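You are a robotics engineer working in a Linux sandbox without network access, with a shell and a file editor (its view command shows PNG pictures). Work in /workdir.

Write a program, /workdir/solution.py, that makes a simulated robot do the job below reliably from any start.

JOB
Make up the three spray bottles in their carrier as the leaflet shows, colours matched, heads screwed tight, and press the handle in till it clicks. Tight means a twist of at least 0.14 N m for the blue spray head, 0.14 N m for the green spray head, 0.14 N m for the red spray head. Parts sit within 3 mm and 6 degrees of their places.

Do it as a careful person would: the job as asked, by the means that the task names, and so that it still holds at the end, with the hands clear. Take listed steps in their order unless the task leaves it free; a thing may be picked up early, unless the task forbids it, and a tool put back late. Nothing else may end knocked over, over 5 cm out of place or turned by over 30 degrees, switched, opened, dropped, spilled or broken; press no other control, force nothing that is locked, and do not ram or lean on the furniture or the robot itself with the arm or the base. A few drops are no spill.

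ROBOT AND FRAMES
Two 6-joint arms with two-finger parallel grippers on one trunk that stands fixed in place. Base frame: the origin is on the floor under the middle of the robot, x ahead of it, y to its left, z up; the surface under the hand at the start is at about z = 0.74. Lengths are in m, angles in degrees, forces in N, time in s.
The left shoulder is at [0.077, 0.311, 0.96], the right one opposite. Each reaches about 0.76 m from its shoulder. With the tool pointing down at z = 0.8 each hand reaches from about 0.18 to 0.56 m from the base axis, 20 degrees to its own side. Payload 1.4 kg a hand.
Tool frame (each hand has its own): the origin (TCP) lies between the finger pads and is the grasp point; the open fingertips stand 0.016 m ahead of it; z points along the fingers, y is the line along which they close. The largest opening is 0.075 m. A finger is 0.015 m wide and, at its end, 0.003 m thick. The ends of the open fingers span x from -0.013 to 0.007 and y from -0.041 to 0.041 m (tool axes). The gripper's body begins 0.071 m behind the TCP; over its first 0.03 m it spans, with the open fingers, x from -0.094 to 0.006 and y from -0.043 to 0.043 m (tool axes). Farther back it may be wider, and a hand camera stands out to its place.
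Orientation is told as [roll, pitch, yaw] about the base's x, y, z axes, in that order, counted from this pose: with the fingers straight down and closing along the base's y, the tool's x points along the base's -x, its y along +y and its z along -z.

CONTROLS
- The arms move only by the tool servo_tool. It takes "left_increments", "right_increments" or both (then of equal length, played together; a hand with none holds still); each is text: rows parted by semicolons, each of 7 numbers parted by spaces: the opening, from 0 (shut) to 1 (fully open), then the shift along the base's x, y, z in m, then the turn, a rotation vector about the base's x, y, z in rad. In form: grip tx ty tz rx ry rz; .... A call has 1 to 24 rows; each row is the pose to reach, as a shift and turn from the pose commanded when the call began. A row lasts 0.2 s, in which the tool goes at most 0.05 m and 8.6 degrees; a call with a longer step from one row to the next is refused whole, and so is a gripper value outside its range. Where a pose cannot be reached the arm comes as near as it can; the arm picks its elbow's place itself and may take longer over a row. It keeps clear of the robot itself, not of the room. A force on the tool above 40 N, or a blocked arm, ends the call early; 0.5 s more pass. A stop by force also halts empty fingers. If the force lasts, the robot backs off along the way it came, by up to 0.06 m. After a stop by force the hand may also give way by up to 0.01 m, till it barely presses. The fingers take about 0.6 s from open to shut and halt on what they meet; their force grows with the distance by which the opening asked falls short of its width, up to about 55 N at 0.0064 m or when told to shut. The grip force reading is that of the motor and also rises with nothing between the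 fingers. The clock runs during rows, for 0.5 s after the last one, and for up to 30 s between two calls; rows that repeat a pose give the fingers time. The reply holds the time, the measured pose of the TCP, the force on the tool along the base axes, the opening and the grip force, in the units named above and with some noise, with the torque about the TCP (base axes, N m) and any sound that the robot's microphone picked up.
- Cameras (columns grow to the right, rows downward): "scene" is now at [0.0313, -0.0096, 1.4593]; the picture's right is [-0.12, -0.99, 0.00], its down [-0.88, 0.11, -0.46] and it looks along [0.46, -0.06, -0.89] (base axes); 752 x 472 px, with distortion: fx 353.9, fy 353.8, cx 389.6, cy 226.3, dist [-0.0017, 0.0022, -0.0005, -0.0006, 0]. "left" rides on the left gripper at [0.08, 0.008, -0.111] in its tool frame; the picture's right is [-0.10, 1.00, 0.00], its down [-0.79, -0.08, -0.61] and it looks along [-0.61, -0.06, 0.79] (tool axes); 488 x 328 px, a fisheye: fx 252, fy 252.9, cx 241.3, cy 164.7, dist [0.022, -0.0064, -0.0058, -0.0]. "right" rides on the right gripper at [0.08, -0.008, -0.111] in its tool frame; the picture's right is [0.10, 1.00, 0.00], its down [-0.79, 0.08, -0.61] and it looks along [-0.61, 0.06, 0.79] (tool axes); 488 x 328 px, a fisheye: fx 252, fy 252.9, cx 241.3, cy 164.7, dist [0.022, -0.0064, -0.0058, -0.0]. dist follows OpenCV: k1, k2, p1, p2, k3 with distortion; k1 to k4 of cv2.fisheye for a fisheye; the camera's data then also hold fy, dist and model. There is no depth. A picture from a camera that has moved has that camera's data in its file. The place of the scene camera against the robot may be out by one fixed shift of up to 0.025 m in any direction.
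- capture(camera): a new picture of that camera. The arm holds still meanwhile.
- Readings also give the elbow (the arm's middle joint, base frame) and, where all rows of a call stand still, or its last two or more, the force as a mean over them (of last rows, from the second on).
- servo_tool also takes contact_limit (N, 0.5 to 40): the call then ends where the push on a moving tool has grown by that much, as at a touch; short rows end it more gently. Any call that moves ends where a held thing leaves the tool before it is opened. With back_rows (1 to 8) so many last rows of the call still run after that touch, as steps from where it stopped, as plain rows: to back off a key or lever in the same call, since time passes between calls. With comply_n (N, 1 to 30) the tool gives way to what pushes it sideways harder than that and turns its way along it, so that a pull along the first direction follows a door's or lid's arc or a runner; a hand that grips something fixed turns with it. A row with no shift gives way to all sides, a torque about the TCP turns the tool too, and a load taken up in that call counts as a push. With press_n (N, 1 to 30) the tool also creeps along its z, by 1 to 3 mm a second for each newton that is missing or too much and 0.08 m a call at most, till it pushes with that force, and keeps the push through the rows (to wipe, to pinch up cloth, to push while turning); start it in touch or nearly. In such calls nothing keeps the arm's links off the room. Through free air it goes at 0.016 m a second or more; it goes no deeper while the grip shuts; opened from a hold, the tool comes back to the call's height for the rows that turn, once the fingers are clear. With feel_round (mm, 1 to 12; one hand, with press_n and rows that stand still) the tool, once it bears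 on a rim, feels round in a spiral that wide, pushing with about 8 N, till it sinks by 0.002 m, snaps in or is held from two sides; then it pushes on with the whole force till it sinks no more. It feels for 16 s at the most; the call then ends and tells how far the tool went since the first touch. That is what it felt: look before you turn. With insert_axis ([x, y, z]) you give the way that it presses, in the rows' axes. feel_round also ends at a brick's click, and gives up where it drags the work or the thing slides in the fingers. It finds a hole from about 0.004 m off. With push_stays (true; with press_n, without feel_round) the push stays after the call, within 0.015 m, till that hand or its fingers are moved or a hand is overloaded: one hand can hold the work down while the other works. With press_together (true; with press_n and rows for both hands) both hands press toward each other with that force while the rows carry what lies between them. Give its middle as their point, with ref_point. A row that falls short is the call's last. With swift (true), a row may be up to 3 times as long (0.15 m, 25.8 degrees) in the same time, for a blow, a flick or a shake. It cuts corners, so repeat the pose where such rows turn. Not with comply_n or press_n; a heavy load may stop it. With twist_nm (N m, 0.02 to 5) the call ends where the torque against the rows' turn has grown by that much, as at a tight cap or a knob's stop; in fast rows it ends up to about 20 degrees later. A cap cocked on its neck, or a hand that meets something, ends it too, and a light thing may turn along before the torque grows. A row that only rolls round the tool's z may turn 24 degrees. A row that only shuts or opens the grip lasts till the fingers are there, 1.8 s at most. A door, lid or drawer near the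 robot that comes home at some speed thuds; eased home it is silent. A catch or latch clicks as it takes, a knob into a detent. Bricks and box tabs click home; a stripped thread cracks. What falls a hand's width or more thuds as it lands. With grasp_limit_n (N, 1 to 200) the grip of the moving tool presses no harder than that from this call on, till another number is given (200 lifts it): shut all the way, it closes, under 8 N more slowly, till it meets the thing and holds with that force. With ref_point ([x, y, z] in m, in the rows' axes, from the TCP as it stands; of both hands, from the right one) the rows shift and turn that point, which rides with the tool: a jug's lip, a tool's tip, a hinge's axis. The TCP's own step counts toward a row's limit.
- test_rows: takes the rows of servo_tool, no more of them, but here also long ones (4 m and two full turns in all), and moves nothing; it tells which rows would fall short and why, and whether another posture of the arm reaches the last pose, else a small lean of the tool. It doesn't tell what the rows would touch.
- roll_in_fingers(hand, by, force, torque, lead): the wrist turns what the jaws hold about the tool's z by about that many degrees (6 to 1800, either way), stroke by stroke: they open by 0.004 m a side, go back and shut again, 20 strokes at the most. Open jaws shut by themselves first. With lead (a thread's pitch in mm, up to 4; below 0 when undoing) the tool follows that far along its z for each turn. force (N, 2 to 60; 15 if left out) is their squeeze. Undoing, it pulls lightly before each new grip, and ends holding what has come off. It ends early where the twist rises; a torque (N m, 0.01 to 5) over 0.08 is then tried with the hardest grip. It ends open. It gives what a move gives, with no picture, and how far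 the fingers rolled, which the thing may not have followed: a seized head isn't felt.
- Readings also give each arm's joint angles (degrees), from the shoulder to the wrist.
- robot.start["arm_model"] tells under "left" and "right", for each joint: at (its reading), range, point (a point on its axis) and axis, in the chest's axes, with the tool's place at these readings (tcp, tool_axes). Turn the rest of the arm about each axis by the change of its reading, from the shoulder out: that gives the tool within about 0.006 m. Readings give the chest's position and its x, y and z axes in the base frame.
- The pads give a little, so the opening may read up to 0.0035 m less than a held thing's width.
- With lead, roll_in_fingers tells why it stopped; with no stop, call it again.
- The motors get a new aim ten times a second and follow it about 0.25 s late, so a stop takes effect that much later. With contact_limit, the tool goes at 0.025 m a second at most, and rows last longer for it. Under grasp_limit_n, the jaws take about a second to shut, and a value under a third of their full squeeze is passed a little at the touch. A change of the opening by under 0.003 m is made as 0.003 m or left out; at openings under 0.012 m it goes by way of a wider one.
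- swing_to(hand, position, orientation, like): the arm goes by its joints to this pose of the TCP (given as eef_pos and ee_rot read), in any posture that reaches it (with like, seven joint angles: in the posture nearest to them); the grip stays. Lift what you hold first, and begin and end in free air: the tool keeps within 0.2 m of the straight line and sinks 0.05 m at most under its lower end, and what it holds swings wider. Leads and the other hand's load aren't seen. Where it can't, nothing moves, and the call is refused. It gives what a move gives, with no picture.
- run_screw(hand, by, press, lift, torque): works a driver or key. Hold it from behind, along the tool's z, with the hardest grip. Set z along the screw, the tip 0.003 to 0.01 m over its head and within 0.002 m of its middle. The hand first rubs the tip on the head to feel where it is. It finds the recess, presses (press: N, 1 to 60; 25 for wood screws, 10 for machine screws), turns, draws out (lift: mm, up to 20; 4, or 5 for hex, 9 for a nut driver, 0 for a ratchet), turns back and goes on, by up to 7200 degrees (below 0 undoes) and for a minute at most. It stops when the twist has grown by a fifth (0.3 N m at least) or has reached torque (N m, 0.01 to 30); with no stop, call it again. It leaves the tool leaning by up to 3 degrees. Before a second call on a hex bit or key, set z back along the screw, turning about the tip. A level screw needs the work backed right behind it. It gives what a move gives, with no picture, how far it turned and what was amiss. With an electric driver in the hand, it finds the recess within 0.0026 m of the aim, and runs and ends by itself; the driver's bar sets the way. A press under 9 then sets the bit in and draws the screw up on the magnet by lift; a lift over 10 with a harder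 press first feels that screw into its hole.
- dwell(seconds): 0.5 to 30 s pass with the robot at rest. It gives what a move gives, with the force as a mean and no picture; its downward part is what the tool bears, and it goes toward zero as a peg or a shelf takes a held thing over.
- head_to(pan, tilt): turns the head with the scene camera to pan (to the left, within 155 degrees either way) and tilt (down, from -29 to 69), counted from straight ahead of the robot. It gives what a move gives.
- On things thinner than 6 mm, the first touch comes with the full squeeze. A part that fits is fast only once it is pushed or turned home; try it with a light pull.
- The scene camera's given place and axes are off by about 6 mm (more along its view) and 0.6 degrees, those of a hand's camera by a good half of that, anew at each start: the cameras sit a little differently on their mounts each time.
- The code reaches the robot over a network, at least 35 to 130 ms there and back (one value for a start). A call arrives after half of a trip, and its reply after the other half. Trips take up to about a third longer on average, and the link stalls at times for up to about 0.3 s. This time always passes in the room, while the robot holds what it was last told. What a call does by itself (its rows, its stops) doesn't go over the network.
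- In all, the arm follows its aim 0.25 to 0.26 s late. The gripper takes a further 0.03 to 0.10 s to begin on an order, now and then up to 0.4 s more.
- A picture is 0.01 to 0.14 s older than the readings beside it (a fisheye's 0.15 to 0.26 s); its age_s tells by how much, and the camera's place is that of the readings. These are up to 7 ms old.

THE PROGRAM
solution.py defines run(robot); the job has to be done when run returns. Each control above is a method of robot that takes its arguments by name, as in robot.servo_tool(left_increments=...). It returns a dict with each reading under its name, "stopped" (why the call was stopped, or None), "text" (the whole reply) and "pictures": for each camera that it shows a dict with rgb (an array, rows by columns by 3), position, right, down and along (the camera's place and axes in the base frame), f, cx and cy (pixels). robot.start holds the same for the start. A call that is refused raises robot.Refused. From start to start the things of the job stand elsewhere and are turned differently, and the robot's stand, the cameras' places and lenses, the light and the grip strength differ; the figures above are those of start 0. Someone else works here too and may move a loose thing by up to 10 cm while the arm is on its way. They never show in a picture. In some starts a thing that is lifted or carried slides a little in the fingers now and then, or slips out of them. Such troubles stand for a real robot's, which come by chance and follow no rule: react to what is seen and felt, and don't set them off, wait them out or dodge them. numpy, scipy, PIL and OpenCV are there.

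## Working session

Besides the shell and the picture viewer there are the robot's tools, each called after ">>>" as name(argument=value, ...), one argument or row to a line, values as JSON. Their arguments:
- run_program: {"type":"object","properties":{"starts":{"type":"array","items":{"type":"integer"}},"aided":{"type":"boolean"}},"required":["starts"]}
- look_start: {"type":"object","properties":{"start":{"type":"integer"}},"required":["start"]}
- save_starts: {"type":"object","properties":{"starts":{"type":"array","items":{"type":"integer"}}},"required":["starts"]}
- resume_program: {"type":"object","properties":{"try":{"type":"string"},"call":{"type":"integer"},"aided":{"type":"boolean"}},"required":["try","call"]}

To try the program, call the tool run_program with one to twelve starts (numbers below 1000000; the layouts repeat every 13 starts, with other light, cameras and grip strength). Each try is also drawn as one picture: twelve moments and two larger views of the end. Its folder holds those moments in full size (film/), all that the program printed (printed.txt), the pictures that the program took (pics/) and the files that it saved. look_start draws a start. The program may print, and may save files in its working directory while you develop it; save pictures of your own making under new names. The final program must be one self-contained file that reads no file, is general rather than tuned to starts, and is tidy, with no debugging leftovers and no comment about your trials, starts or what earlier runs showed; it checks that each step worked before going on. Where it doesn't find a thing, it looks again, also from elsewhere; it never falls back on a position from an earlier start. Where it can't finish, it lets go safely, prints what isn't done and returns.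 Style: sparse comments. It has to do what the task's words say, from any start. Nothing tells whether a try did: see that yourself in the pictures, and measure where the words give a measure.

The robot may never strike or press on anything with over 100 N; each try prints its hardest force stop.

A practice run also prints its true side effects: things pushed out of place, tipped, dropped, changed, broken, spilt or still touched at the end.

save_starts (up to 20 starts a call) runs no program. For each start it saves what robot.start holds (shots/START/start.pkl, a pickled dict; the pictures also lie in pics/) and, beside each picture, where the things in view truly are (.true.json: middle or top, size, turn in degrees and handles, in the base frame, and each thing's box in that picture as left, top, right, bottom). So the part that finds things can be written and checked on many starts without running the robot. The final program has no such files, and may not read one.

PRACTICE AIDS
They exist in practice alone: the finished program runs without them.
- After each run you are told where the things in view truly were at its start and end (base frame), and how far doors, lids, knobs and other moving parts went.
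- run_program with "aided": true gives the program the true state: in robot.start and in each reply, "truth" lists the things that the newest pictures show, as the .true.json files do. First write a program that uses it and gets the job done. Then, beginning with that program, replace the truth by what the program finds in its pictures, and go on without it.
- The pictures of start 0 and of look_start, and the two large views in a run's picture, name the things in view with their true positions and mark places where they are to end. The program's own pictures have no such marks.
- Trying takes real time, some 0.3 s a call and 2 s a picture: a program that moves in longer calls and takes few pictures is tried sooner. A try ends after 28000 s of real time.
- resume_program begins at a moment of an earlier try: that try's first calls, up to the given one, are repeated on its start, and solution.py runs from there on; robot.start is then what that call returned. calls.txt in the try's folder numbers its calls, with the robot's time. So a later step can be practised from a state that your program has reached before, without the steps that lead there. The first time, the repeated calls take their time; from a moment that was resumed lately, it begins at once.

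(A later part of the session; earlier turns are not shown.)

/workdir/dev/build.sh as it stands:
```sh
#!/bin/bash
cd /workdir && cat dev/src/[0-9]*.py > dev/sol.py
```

```bash
cd /workdir/dev; sed -n '1,102p;154,485p' src/40_vision.py
```

```text
# ---------------------------------------------------------------- vision

LIGHT, YELLOW = 3, 4
CHANNELS = np.array([[1, -.5, -.5], [-.5, 1, -.5], [-.5, -.5, 1], [.3, .4, .3], [.7, .3, -1]], np.float32)
HAND_VIEW_NOISE, OTHER_VIEW_NOISE, SCENE_VIEW_NOISE = spread(.5, .12), spread(1.8, .25), spread(2.5, .3)


def contrast(inside, outside):
    """The channel that tells two shades apart, and its sign (0 if it may go either way)."""
    if inside in COLOURS or outside in COLOURS:
        return (inside, 1) if inside in COLOURS else (outside, -1)
    if min(inside, outside) <= GREY:
        return LIGHT, -1 if inside < outside else 1
    if BEIGE in (inside, outside):
        return YELLOW, 1 if inside == BEIGE else -1
    return LIGHT, 0


CONTRAST = np.array([[contrast(a, b) for b in range(8)] for a in range(8)])


class View:
    """A picture, the pose of its camera, and what of the robot stands in it."""

    def __init__(self, picture, pose, noise, balls):
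        self.picture, self.pose, self.noise = picture, pose, noise
        self.rgb = np.ascontiguousarray(picture['rgb'])
        self.height, self.width = self.rgb.shape[:2]
        self.focal = np.array([picture['f'], picture.get('fy', picture['f'])])
        self.middle = np.array([picture['cx'], picture['cy']])
        self.fisheye = picture.get('model') == 'fisheye'
        self.dist = np.array(picture.get('dist', np.zeros(5)), float)
        self.level = max(40.0, np.percentile(self.rgb[::8, ::8, 1], 80))
        self.soft = self.soft_masks()
        self.robot = np.full((self.height, self.width), 9, np.float32)
        local = apply(inv(pose), balls[:, :3])
        depth = norm(local)
        pixels = self.project(local)
        for i in np.argsort(-depth):
            if local[i, 2] > balls[i, 3] * .8 and depth[i] > .045 and abs(pixels[i]).max() < 3000:
                radius = self.focal[0] * (balls[i, 3] + .002) / (depth[i] if self.fisheye else local[i, 2])
                cv2.circle(self.robot, tuple(map(int, pixels[i].round())), int(radius * 1.1 + 1), float(depth[i]), -1)

    def soft_masks(self):
        """Per channel, a picture in which a clear step of that channel is one of 100."""
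        image = cv2.GaussianBlur(self.rgb.astype(np.float32), (0, 0), .6)
        bright = image[::6, ::6].reshape(-1, 3)
        bright = bright[(bright.min(1) > .6 * bright.max(1)) & (bright[:, 1] > .6 * self.level)]
        if len(bright) > 50:
            image *= (np.median(bright / bright[:, 1:2], 0) / [1.04, 1, .93]) ** -.7
        r, g, b = cv2.split(image + .06 * self.level)
        masks = [np.clip(((r - g - abs(g - b)) / r - .17) / .17, 0, 1), np.clip(((g - np.maximum(r, b)) / g - .08) / .13, 0, 1),
                 np.clip(((b - np.maximum(r, g)) / b - .11) / .15, 0, 1), np.log((r + g + b) / 3 / self.level) / .35,
                 np.clip((r - b) / r, -.05, .32) / .1]
        return (np.stack(masks) * 100).astype(np.int16)

    def project(self, local):
        k = self.dist
        if self.fisheye:
            radius = np.hypot(local[:, 0], local[:, 1]) + 1e-12
            angle = np.arctan2(radius, local[:, 2])
            s = np.minimum(angle, 1.3) ** 2
            flat = local[:, :2] * (angle * (1 + s * (k[0] + s * (k[1] + s * (k[2] + s * k[3])))) / radius)[:, None]
        else:
            flat = local[:, :2] / np.maximum(local[:, 2:], 1e-3)
            s = np.minimum((flat * flat).sum(1), 3)[:, None]
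            flat = flat * (1 + s * (k[0] + s * (k[1] + s * k[4])) + 2 * (flat @ k[[3, 2]])[:, None]) + s * k[[3, 2]]
        return flat * self.focal + self.middle

    def pixels(self, points):
        return self.project(apply(inv(self.pose), points))

    def ray(self, pixel):
        flat = (pixel - self.middle) / self.focal
        for _ in range(4):
            angle = norm(flat) + 1e-12
            local = np.r_[flat * math.sin(angle) / angle, math.cos(angle)] if self.fisheye else np.r_[flat, 1]
            flat = flat + (pixel - self.project(local[None])[0]) / self.focal
        return self.pose[:3, :3] @ unit(local)

    def shows(self, pixels, depth, border=3):
        inside = ((pixels > border) & (pixels < [self.width - border - 1, self.height - border - 1])).all(1)
        u, v = np.where(inside[:, None], pixels, 0).round().astype(int).T
        return inside & (self.robot[v, u] > depth + .004)


def first_hits(eye, rays, scene):
    """Where each ray first meets one of the (shape, pose) pairs, and the shade there."""
    reach, shade = np.full(len(rays), np.inf), np.full(len(rays), UNKNOWN)
    ways = unit(rays)
    for shape, pose in scene:
        to_centre = pose[:3, :3] @ shape.centre + pose[:3, 3] - eye
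        near = np.flatnonzero(to_centre @ to_centre - np.maximum(ways @ to_centre, 0) ** 2 < shape.radius ** 2)
        if len(near):
            hit, tone = shape.cast((eye - pose[:3, 3]) @ pose[:3, :3], rays[near] @ pose[:3, :3])
            shade[near] = np.where(hit < reach[near], tone, shade[near])
            reach[near] = np.minimum(hit, reach[near])
    return reach, shade



    def search(self, window, offset):
        """Distance (px) along each normal to the edge in the picture, and how clear that edge is (0 to 1)."""
        span = np.arange(-window - 1, window + 1.01, .5)
        where = ((self.pixels + offset)[:, None] + self.normal[:, None] * span[:, None]).astype(np.float32)
        colours = cv2.remap(self.view.rgb, where, None, cv2.INTER_LINEAR, borderMode=cv2.BORDER_REPLICATE)
        profile = (colours @ CHANNELS[self.channel][:, :, None])[..., 0]
        drop = profile[:, :-2] - profile[:, 2:]
        drop = np.where(self.sign[:, None] == 0, abs(drop), drop * self.sign[:, None]) / self.view.level
        rows = np.arange(len(drop))
        peak = 1 + (drop[:, 1:-1] * (1 - .5 * (span[2:-2] / window) ** 2)).argmax(1)
        height = drop[rows, peak]
        around = np.clip(peak[:, None] + np.arange(-3, 4), 0, drop.shape[1] - 1)
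        mass = np.maximum(drop[rows[:, None], around] - .5 * height[:, None], 0) + 1e-9
        distance = (span[1:-1][around] * mass).sum(1) / mass.sum(1)
        return distance + self.normal @ offset, np.clip((height - .012) / .06, 0, 1)


class Guess:
    """A pose with its uncertainty, stated in the axes of an anchor frame."""

    def __init__(self, thing, pose, sigma, anchor=None):
        self.thing, self.start, self.sigma = thing, pose, sigma
        self.anchor = shift(*pose[:3, 3]) if anchor is None else anchor
        self.pose, self.covariance = pose, np.diag(sigma ** 2)
        self.score = self.agreement = self.support = 0.0

    @property
    def borne_out(self):
        """Whether what shows of the thing, be it little, stands in the pictures."""
        return self.agreement > .3 and self.support > 12

    @property
    def evidence(self):
        return (self.score - .2) * self.support ** .5


def lever(outline, frame):
    out = outline.out @ frame[:3, :3]
    return np.c_[out, np.cross(apply(inv(frame), outline.points), out)] * outline.scale[:, None]


def fit(guesses, views, things, radius=0.0, windows=(5, 4, 3, 2.5, 2, 2), wanted=None):
    """Moves the guesses till their outlines lie on the edges in the views; radius (m) is for a first coarse shift."""
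    fixed = [(t.shape, t.pose) for t in things if t.pose is not None and all(t is not g.thing for g in guesses)]
    sigma = np.concatenate([g.sigma for g in guesses] + [np.r_[view.noise, .25] for view in views])
    state = np.zeros(len(sigma))
    pairs = [(i, j) for i, j in product(range(len(guesses)), range(len(views)))
             if wanted is None or wanted(guesses[i].thing, views[j])]

    def outlines():
        for i, j in pairs:
            first = 6 * len(guesses) + 7 * j
            camera = views[j].pose @ pose_of(state[first:first + 6])
            others = fixed + [(g.thing.shape, g.pose) for g in guesses if g is not guesses[i]]
            outline = Outline(views[j], guesses[i].thing.shape, guesses[i].pose, others, camera)
            if len(outline.weight) > 5:
                yield guesses[i], outline, camera, np.r_[6 * i:6 * i + 6, first:first + 7]

    normal = np.diag(sigma ** -2.0)
    for count, window in enumerate(windows):
        blocks = []
        for guess, outline, camera, index in outlines():
            offset = outline.match(radius)[1] if radius and not count else np.zeros(2)
            distance, clear = outline.search(window, offset)
            frame = guess.pose @ inv(guess.start) @ guess.anchor
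            jacobian = np.c_[lever(outline, frame), -lever(outline, camera), np.ones(len(clear))]
            blocks.append((index, jacobian, distance - state[index[-1]], clear * outline.weight, offset.any()))
        step = np.zeros(len(sigma))
        for rounds, tolerance in enumerate((window, window / 2.5, window / 4)):
            normal, gradient = np.diag(sigma ** -2.0), -state / sigma ** 2
            for index, jacobian, distance, weight, shifted in blocks:
                miss = (distance - jacobian @ step[index]) * (rounds > 0 or not shifted)
                weighted = jacobian.T * (weight / (1 + (miss / tolerance) ** 2) ** 2 / (.35 * window) ** 2)
                normal[np.ix_(index, index)] += weighted @ jacobian
                gradient[index] += weighted @ distance
            step = np.linalg.solve(normal, gradient)
        state += step
        for i, guess in enumerate(guesses):
            guess.pose = guess.anchor @ pose_of(state[6 * i:6 * i + 6]) @ inv(guess.anchor) @ guess.start
    covariance = np.linalg.inv(normal)
    for i, guess in enumerate(guesses):
        guess.covariance = covariance[6 * i:6 * i + 6, 6 * i:6 * i + 6]
        guess.score = guess.agreement = guess.support = 0.0
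    for guess, outline, _, _ in outlines():
        score, weight = outline.match()[0], outline.weight.sum()
        guess.support += weight
        guess.score += (score - guess.score) * weight / guess.support
        guess.agreement += (score / outline.trust - guess.agreement) * weight / guess.support
    return guesses


def covered(view, things):
    """A mask of where these things stand in a view."""
    mask = np.zeros((view.height, view.width), np.uint8)
    for thing in things:
        local = apply(inv(view.pose) @ thing.pose, thing.shape.points)
        local = local[local[:, 2] > .3 * norm(local)]
        if len(local):
            cv2.fillConvexPoly(mask, cv2.convexHull(view.project(local).round().astype(np.int32)), 1)
    return cv2.dilate(mask, np.ones((5, 5), np.uint8)) > 0


def blobs(view, colour, known=()):
    """Middle, radius and area (px) of each patch of a colour, and of what is left of it beside the known things."""
    mask = cv2.morphologyEx((view.soft[colour] > 50).astype(np.uint8), cv2.MORPH_CLOSE, np.ones((3, 3), np.uint8))
    rest, found = mask * ~covered(view, [t for t in known if colour in t.shape.shades]), {}
    for picture in (mask, rest):
        _, _, stats, middles = cv2.connectedComponentsWithStats(picture)
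        found.update({tuple(stat): (middle, max(stat[2:4]) / 2, stat[4]) for stat, middle in zip(stats[1:], middles[1:])})
    return [blob for blob in found.values() if blob[2] >= 10]


def on_level(view, pixel, height):
    ray, eye = view.ray(pixel), view.pose[:3, 3]
    return eye + ray * (height - eye[2]) / min(ray[2], -.02)


YAWS = rz(np.arange(0, 360, 15))
# For each coloured kind: resting poses over the board, and the leeway in them.
RESTS = {'ring': ([np.eye(4)], spread((20, 20, 3), (9, 9, 1))),
         'bottle': ([np.eye(4), *(shift(z=.022) @ YAWS @ ry(90))], spread((20, 20, 4), (1.5, 1.5, 10))),
         'head': ([*(shift(z=.008) @ YAWS), *(shift(z=.019) @ YAWS @ rx(97)), *(shift(z=.019) @ YAWS @ rx(-97))],
                  spread((20, 20, 5), (8, 8, 12)))}
# For each coloured kind: the height of the middle of its coloured patch, and that patch's radius.
PATCHES = {'ring': (.0055, .02), 'bottle': (.048, .036), 'head': (.036, .036)}
# For each kind of rod: the length of its stem, whether that is light, and points in its dark end.
RODS = {'tube': (.112, True, box((0,), (0,), (118, 123, 128, 134)) * MM),
        'handle': (.2, False, box(range(-36, 37, 12), (0,), (210,)) * MM)}


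def patches(thing, view, others, allowed):
    """The pixel of each patch that may be a part, and how far off its middle that may be."""
    eye, wanted = view.pose[:3, 3], PATCHES[thing.kind][1]
    for pixel, size, area in blobs(view, thing.colour, others):
        place = on_level(view, pixel, BOARD_TOP + .02)
        metres = norm(place - eye) / view.focal[0]
        if allowed(place) and 6e-5 < area * metres ** 2 < .02:
            yield pixel, .012 + abs(size * metres - wanted)


def detect(thing, view, things, allowed):
    """Guesses, best first, of where a loose part rests on the board in a view."""
    rests, sigma = RESTS[thing.kind]
    others, guesses = [t for t in things if t is not thing], []
    scene = [(t.shape, t.pose) for t in others]
    for pixel, radius in patches(thing, view, others, allowed):
        found = []
        for rest in rests:
            spot = (rest @ shift(z=PATCHES[thing.kind][0]))[:3, 3]
            pose = shift(*(on_level(view, pixel, BOARD_TOP + spot[2]) - spot)) @ rest
            score, offset = Outline(view, thing.shape, pose, scene).match(radius)
            place = on_level(view, pixel + offset, BOARD_TOP + spot[2])
            if score > .15 and allowed(place):
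                found.append((score + .15 * (rest is rests[0]), Guess(thing, shift(*(place - spot)) @ rest, sigma, shift(*place))))
        guesses += [fit([guess], [view], things)[0] for _, guess in sorted(found, key=lambda item: -item[0])[:3]]
    return sorted(guesses, key=lambda guess: -guess.evidence)


def detect_leaning(thing, views, things, allowed):
    """Rough poses of a part that may rest on or against anything, from where the rays to its patch meet in two views."""
    others, meetings, found = [t for t in things if t is not thing], [], []
    scene, (height, radius) = [(t.shape, t.pose) for t in others], PATCHES[thing.kind]
    eyes = np.array([view.pose[:3, 3] for view in views])
    sights = [[(view.ray(pixel), size / view.focal[0]) for pixel, size, _ in blobs(view, thing.colour, others)] for view in views]
    for pair in product(*sights):
        rays, sizes = map(np.array, zip(*pair))
        depths = np.linalg.lstsq(rays.T * [1, -1], eyes[1] - eyes[0], rcond=None)[0]
        ends = eyes + rays * depths[:, None]
        gap, misfit = norm(ends[0] - ends[1]), abs(sizes * depths / radius - 1).max()
        if gap < .007 + radius / 4 and misfit < .8 and -.02 < ends[0, 2] - BOARD_TOP < .2 and allowed(ends[0]):
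            meetings.append((gap / radius + misfit, shift(*ends.mean(0))))
    for _, place in sorted(meetings, key=lambda meeting: meeting[0])[:3]:
        turns = Rotation.from_quat(RANDOM.normal(size=(700, 4))).as_rotvec()
        poses = np.array([place @ pose_of(np.r_[0, 0, 0, vector]) for vector in turns])
        for scatter in (12, 6, 3, 0):
            tried = poses @ shift(z=-height)
            tried = tried[apply(tried, thing.shape.skin)[..., 2].min(1) > BOARD_TOP - .025]
            scores = [sum(Outline(view, thing.shape, pose, scene).match(min(.02, radius / 2))[0] for view in views) for pose in tried]
            best = tried[np.argsort(scores)[::-1][:6]]
            nudges = [pose_of(np.r_[0, 0, 0, RANDOM.normal(size=3) * scatter * DEG * (i > 1)]) @ rz(180 * i) for i in range(18)]
            poses = (best[:, None] @ shift(z=height) @ np.array(nudges)).reshape(-1, 4, 4)
        found += list(best[:4])
    return found


def streak_gauge(views, place, light, things):
    """A function that rates points (0 to 1) by whether all views show a thin light, or dark, thing there."""
    maps = []
    for view in views:
        step = (.007 if light else .016) * view.focal[0] / norm(place - view.pose[:3, 3])
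        tone = view.rgb.min(2) if light else view.rgb.max(2)
        tone = np.log(cv2.GaussianBlur(tone + np.float32(.1 * view.level), (0, 0), .5 + step / 12)) * (1 if light else -1)
        offsets = (step * rz(np.arange(0, 180, 15))[:, :2, 0]).round().astype(int)
        sides = np.min([np.maximum(np.roll(tone, offset, (0, 1)), np.roll(tone, -offset, (0, 1))) for offset in offsets], 0)
        streak = np.clip((tone - sides - (.04 if light else .15)) / (.16 if light else .3), 0, 1)
        streak = np.where(covered(view, things), np.minimum(streak, .3), streak)
        if not light:
            dark = (view.soft[LIGHT] < -90) & (view.soft[:LIGHT].max(0) < 60) & (view.soft[YELLOW] < 150)
            streak = dark * (.5 + .5 * streak)
        maps.append(cv2.GaussianBlur(streak if view.fisheye else cv2.dilate(streak, None), (0, 0), .5 + step / 8))

    def gauge(points):
        flat, total = points.reshape(-1, 3), 1
        for view, streak in zip(views, maps):
            pixels = view.pixels(flat)
            seen = view.shows(pixels, norm(flat - view.pose[:3, 3]))
            u, v = np.where(seen[:, None], pixels, 0).round().astype(int).T
            total = total * (.08 + np.where(seen, streak[v, u], .3))
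        return total.reshape(points.shape[:-1]) ** (1.5 / len(views))

    return gauge


def detect_rod(thing, views, things, place):
    """Rough poses, best first, of a tube or the handle that rests anyhow within 0.2 m of a place."""
    length, light, dark_end = RODS[thing.kind]
    solid = split_floors([t for t in things if t is not thing])[1]
    stem, end = (streak_gauge(views, place, shade, [t for t in solid if t.shape.radius < .3]) for shade in (light, False))
    seeds = np.r_[place[:2], BOARD_TOP] + RANDOM.uniform([-.2, -.2, -.01], [.2, .2, .12 if len(views) > 1 else .02], (500000, 3))
    seeds = seeds[cheapest(-stem(seeds), 12000)]
    seeds = seeds[clearance(as_balls(seeds[:, None]), solid, .004) > .002][:3000]
    a, b = seeds[RANDOM.integers(len(seeds), size=(2, 150000))]
    pairs = np.flatnonzero((abs(norm(b - a) / length - .6) < .35) & (abs(unit(b - a)[:, 2]) < .9))[:25000]
    middles, ways = (a + b)[pairs] / 2, unit(b - a)[pairs]
    along = np.linspace(.03, .97, 14)[:, None] * length
    scores, found = stem(middles[:, None] + ways[:, None] * (along - length / 2)).mean(1), []
    offset, roll = grid(np.arange(-1.1, .1, .04) * length, range(0, 1 if light else 180, 12))
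    bones = np.r_[along * [0, 0, 1], dark_end]
    for _ in range(10 if len(pairs) else 0):
        middle, way = middles[scores.argmax()], ways[scores.argmax()]
        scores[(norm(np.cross(middles - middle, way)) < .01) & (abs(ways @ way) > .98)] = 0
        for axis in (way, -way):
            poses = shift(*middle) @ rz(bearing(axis)) @ ry(math.acos(axis[2]) / DEG) @ shift(z=offset) @ rz(roll)
            points = apply(poses, bones)
            total = stem(points[:, :len(along)]).mean(1) + .5 * end(points[:, len(along):]).mean(1)
            total -= .3 * stem(apply(poses, box((0,), (0,), (-.02, -.01)))).mean(1)
            total[(abs(points[..., 2].min(1) - BOARD_TOP - .01) > .05) | (clearance(as_balls(points), solid, .004) < -.004)] = 0
            found.append((total.max(), poses[total.argmax()]))
    return [pose for score, pose in sorted(found, key=lambda item: -item[0])[:10] if score > .1]


def polish(thing, poses, views, things):
    """Fits rough poses of a part, and then poses scattered round the best ones. Returns the guesses, best first."""
    guesses, middle = [], shift(*thing.shape.centre)
    for _ in range(4):
        guesses += [fit([Guess(thing, pose, spread(15, 10), pose @ middle)], views, things, .012, (10, 7, 5, 4, 3, 2, 2))[0]
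                    for pose in poses]
        guesses.sort(key=lambda guess: -guess.evidence)
        nudges = [middle @ pose_of(RANDOM.normal(size=6) * spread((4, 4, 12), (6, 6, 25))) @ inv(middle) for _ in range(12)]
        poses = [guess.pose @ nudge for guess, nudge in zip(guesses[:3] * 4, nudges)]
    return guesses


def right_way_round(guess, views, things):
    """Of a guess at a bottle and the same one end for end, the one whose faint white ends show better."""
    def ends_shown(guess):
        shown = total = 1e-9
        for view in views:
            outline = Outline(view, guess.thing.shape, guess.pose, [(t.shape, t.pose) for t in things if t is not guess.thing])
            weight = outline.weight * (abs(apply(inv(guess.pose), outline.points)[:, 2] - .0513) > .0435)
            if weight.any():
                distance, clear = outline.search(3, np.zeros(2))
                shown += weight @ (np.minimum(1, 3 * clear) * np.exp(-(distance / 1.3) ** 2))
                total += weight.sum()
        return shown / (total + 1)

    twin = Guess(guess.thing, guess.pose @ shift(z=.1026) @ rx(180), spread(4, 4), guess.pose @ shift(z=.0513))
    return max(guess, fit([twin], views, things, .008)[0], key=ends_shown)


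def detect_carrier(carrier, view, things):
    """The carrier, found by its three coloured rims."""
    eye, top = view.pose[:3, 3], BOARD_TOP + .04
    rims = []
    for colour in COLOURS:
        places = [(on_level(view, pixel, top), size) for pixel, size, _ in blobs(view, colour)]
        rims.append([place[:2] for place, size in places if .016 < size * norm(place - eye) / view.focal[0] < .07])
    model = np.array([complex(*WELLS[colour][:2, 3]) for colour in COLOURS])
    found = []
    for a, b in ((0, 1), (1, 2), (2, 0)):
        for first, second in product(rims[a], rims[b]):
            turned = complex(*(second - first)) / (model[b] - model[a])
            if abs(abs(turned) - 1) < .3:
                middle = complex(*(first + second)) / 2 - turned * (model[a] + model[b]) / 2
                scaled = eye + (np.array([middle.real, middle.imag, top]) - eye) / abs(turned) ** .5
                pose = shift(*scaled) @ rz(np.angle(turned, deg=True)) @ shift(z=-.04)
                found.append((Outline(view, CARRIER, pose, []).match(.012)[0], pose))
    found.sort(key=lambda item: -item[0])
    guesses = [fit([Guess(carrier, pose, spread(30, (5, 5, 10)), pose)], [view], things, .012, (9, 7, 5, 4, 3, 2, 2))[0]
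               for _, pose in found[:2]]
    return max(guesses, key=lambda guess: guess.score, default=None)


def detect_bench(view, carrier):
    """The bench's frame, found by the outlines of its board and stands."""
    bench, found = Thing('bench', 'fixture', BENCH), []
    for yaw in range(-60, 61, 3):
        pose = shift(*carrier.pose[:2, 3], BOARD_TOP) @ rz(yaw) @ shift(.11)
        score, offset = Outline(view, BENCH, pose, [(CARRIER, carrier.pose)]).match(.11)
        middle = pose[:3, 3]
        found.append((score, shift(*(on_level(view, view.pixels(middle[None])[0] + offset, BOARD_TOP) - middle)) @ pose))
    found.sort(key=lambda item: -item[0])
    guesses = [fit([Guess(bench, pose, spread((30, 30, 2), (.3, .3, 5)))], [view], [carrier], 0, (12, 10, 8, 6, 4, 3, 2))[0]
               for _, pose in found[:5]]
    return max(guesses, key=lambda guess: guess.score)


def calibrate(sightings, carrier_pose):
    """Fits the arms' errors and the carrier's pose to (arm, readings, view, guess) sightings of the carrier."""
    arms = list({arm: None for arm, *_ in sightings})
    data = [(arm, readings + arm.sag(readings), inv(view.pose) @ guess.pose,
             np.linalg.cholesky(np.linalg.inv(guess.covariance + np.diag(spread(.3, .08) ** 2))).T)
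            for arm, readings, view, guess in sightings]

    def adopt(x):
        for i, arm in enumerate(arms):
            arm.errors = x[3 + 15 * i:18 + 15 * i] * Arm.ERRORS
        return carrier_pose @ shift(*x[:2] * .02) @ rz(x[2] * 2)

    def misses(x):
        pose = adopt(x)
        return np.array([root @ twist_of(inv(arm.tool(q + arm.errors[:6]) @ arm.mount @ seen) @ pose)
                         for arm, q, seen, root in data])

    x = np.zeros(3 + 15 * len(arms))
    for tolerance in (300, 60, 20, 8, 5, 5):
        miss = misses(x)
        weight = (1 / np.hypot(1, norm(miss) / tolerance)).repeat(6)
        jacobian = np.array([(misses(x + step) - miss).ravel() * 1e3 * weight for step in np.eye(len(x)) * 1e-3])
        x -= np.linalg.solve(jacobian @ jacobian.T + np.eye(len(x)), jacobian @ (miss.ravel() * weight) + x)
    return norm(misses(x)), adopt(x)
```

```bash
cd /workdir/dev; ./build.sh; awk 'length>120' sol.py | wc -l; awk 'length>100' sol.py | wc -l; for f in src/*.py; do awk -v f=${f:4:2} 'length>120{print f": "$0}' $f; done; python -m pyflakes sol.py 2>&1 | head
```

```text
60
289
20:     return [(WHITE, lathe((3, z), (3, z + 112), sides=12)), (DARK, lathe((4.8, z + 112), (8.6, z + 117), (9.3, z + 122))),
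20:                  (WHITE, lathe((25.9, 89.2), (25.9, 93.5), (21.6, 104.8))), (WHITE, lathe((13, 104.8), (13, 132.7))), *top)
20: WELLS = {RED: rz(-30) @ shift(.058, 0, .005), GREEN: rz(-150) @ shift(.058, 0, .005), BLUE: rz(90) @ shift(.058, 0, .005)}
20:                 *((colour, lathe((34.6, 39.9), (34.6, 40), at=well[:2, 3] / MM, sides=48)) for colour, well in WELLS.items()))
20: TRUNK = Shape((UNKNOWN, lathe((50, 700), (50, 1380), sides=8)), (UNKNOWN, box((-200, 175), (-400, 400), (700, 903))), step=500)
30:         return np.nan_to_num(np.minimum(np.minimum(readings - low, high - readings).min(-1), (out - .06) / .003), nan=-99)
30:     return balls + np.outer((rank >= len(HAND)) & (rank < len(HAND) + sum(map(len, LINK_BALLS.values()))), [0, 0, 0, .018])
40:         masks = [np.clip(((r - g - abs(g - b)) / r - .17) / .17, 0, 1), np.clip(((g - np.maximum(r, b)) / g - .08) / .13, 0, 1),
40:         inner, outer = (view.soft.take(((self.pixels[some] + side * gap).round() @ [1, view.width]).astype(int) + offsets,
40:         found.update({tuple(stat): (middle, max(stat[2:4]) / 2, stat[4]) for stat, middle in zip(stats[1:], middles[1:])})
40:                 found.append((score + .15 * (rest is rests[0]), Guess(thing, shift(*(place - spot)) @ rest, sigma, shift(*place))))
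40:     """Rough poses of a part that may rest on or against anything, from where the rays to its patch meet in two views."""
40:     sights = [[(view.ray(pixel), size / view.focal[0]) for pixel, size, _ in blobs(view, thing.colour, others)] for view in views]
40:             scores = [sum(Outline(view, thing.shape, pose, scene).match(min(.02, radius / 2))[0] for view in views) for pose in tried]
40:             nudges = [pose_of(np.r_[0, 0, 0, RANDOM.normal(size=3) * scatter * DEG * (i > 1)]) @ rz(180 * i) for i in range(18)]
40:         tone = np.log(cv2.GaussianBlur(tone + np.float32(.1 * view.level), (0, 0), .5 + step / 12)) * (1 if light else -1)
40:         sides = np.min([np.maximum(np.roll(tone, offset, (0, 1)), np.roll(tone, -offset, (0, 1))) for offset in offsets], 0)
40:     stem, end = (streak_gauge(views, place, shade, [t for t in solid if t.shape.radius < .3]) for shade in (light, False))
40:     seeds = np.r_[place[:2], BOARD_TOP] + RANDOM.uniform([-.2, -.2, -.01], [.2, .2, .12 if len(views) > 1 else .02], (500000, 3))
40:             total[(abs(points[..., 2].min(1) - BOARD_TOP - .01) > .05) | (clearance(as_balls(points), solid, .004) < -.004)] = 0
40:         guesses += [fit([Guess(thing, pose, spread(15, 10), pose @ middle)], views, things, .012, (10, 7, 5, 4, 3, 2, 2))[0]
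40:         nudges = [middle @ pose_of(RANDOM.normal(size=6) * spread((4, 4, 12), (6, 6, 25))) @ inv(middle) for _ in range(12)]
40:             outline = Outline(view, guess.thing.shape, guess.pose, [(t.shape, t.pose) for t in things if t is not guess.thing])
40:         found.append((score, shift(*(on_level(view, view.pixels(middle[None])[0] + offset, BOARD_TOP) - middle)) @ pose))
40:     guesses = [fit([Guess(bench, pose, spread((30, 30, 2), (.3, .3, 5)))], [view], [carrier], 0, (12, 10, 8, 6, 4, 3, 2))[0]
50:     aloft[:, :3, 3] = (np.c_[1 - shares, shares] @ end_tools[:, :3, 3]) + RANDOM.uniform([-.05, -.05, 0], [.05, .05, .2], (300, 3))
55: DRAG_RANGE = ([-.05, -.015, -.015, -45, 0, -110], [.02, .015, .03, 45, 80, 110])  # fingertip from the part, and tool turn
55:             'head': np.concatenate([shift(z=z) @ SPINS[::3] @ rx(roll) for z, roll in ((0, 0), (.017, 98), (.017, -98))])}
55: # Each grasp: the tool's pose on the part, the width, the gap for each finger, a cost, and whether it will do for fitting.
55:         index = usual.repeat(np.maximum(1, (4000 * self.width[usual] ** -2 / (self.width[usual] ** -2).sum()).astype(int)))
55:                 room[part] = np.min([room[part], clearance(balls, others, .01).min(1), 3 * clearance(balls, floors, .004).min(1),
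55: GRASPS = {'bottle': Grasps(bottle_shape(RED), bottle_grasps(), True), 'ring': Grasps(ring_shape(RED), ring_grasps(), True),
55:         return rate(arm, np.concatenate([tools, tools[:, :1] @ APPROACH[2]], 1), self.grasps.opening[index], self.obstacles)
55:                 (self.pick_costs(arm, pose, some) + self.placing[arm][some]).min(initial=np.inf) for arm, some in able.items())
55:                 best = best_of(best, (lot.flat[flat] + self.meeting_cost(giver, tool, grip, width, index), 'hand over', tool, index))
55:         cost = rate(giver, leaving[None], width + .012, self.obstacles)[0] + rate(taker, taking[None], opening, self.obstacles)[0]
60:             rows = np.c_[np.full(len(part), min(1, arm.jaws / FULL_OPENING)), part[:, :3, 3] - arm.command[:3, 3], turns]
60:         path = np.vstack([np.linspace(a, b, 2 + int(travel(a, b) / 2))[:-1] for a, b in zip(path, path[1:])] + [path[-1]])
60:                 places = (inv(self.bench) @ arm.tool(np.vstack([arm.q, goal, q])) @ arm.hold @ shift(*arm.held.shape.centre))[:, :3, 3]
60:         for margin, penned in [(margins[0], True)] * bool(arm.held) + [(margin, False) for margin in (*margins, margins[-1])]:
70:         self.fixtures += [Thing(name, 'fixture', Shape((UNKNOWN, corners), step=500)) for name, corners in SURROUNDINGS.items()]
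70:         feeder = fit([Guess(self.feeder, self.feeder.pose, spread((40, 40, 1), (.1, .1, 3)))], [view], self.known(), .08)[0]
70:         """Learns how far the readings of each arm are off, from views of the carrier. Returns the views if they agree."""
70:             score, offset = Outline(view, CARRIER, turn @ old, [(t.shape, turn @ t.pose) for t in carrier.load]).match(.12)
70:             if rival and (rival.evidence > 4.5 if rod else rival.score > .58) and (not best or rival.score > best.score + .08):
70:         """Looks for a part with the hands' cameras: where it was lost, where something like it shows, and all over the bench."""
70:             self.unseen = [Thing('unseen', 'fixture', Shape((UNKNOWN, box((-260, 200), (-550, 550), (0, height))), step=500),
70:         """Measures a resting part and its neighbours in two close views, which it returns. Hints are poses it may have."""
80:                    for radius, angles in ((1, (0, 120, 240, 60, 180, 300)), (1.8, (30, 150, 270, 90, 210, 330))) for a in angles)]
80:         if rate(taker, (thing.pose @ grasps.poses[index] @ APPROACH)[None], grasps.opening[index], self.resting())[0] == np.inf:
80:             self.measure_hold(arm, self.observe(arm, points, 2, [thing, *seat.riders * (seat.kind == 'bottle')], avoid), seat)
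80:         trials = [fit([Guess(thing, pose, spread(4, (5, 5, 5 if thing.kind in ('head', 'handle') else .5))), self.seat_guess(seat)],
90:         cost, action, *details = Plan(self, thing, *self.entries(thing, seat)).onward(arm, inv(arm.hold), arm.grasp, deep=True)
90:         if not self.check_seated(thing, seat, views) and not self.check_seated(thing, seat, self.close_views(thing, seat)):
90:         body = np.vstack([moved(t.pose, skin_balls(t)) for t in (carrier, *carrier.load) if t.kind in ('carrier', 'head')])
90:                     takings[arm, bottle] = rate(arm, tools, grasps.opening, self.resting(bottle)) + self.grudges(bottle, arm)
90:             toll = grasps.cost + tilt_cost * (1 + grasps.poses[:, 2, 2]) + self.grudges(thing, arm) + (arm is not self.last_arm)
90:         path = arm.solve(axis @ shift(z=angles / 360 * THREAD_PITCH * (thing.kind == 'head')) @ rz(angles) @ inv(axis) @ tool)
90:         """One stroke toward a tight head. It counts as tight when it is down and has twice stood more than the twist asked."""
90:                 + [f'the {part.name} is not fast' for part in (*self.heads.values(), self.handle) if part.seat and not part.tight])
python3.13: No module named pyflakes
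```

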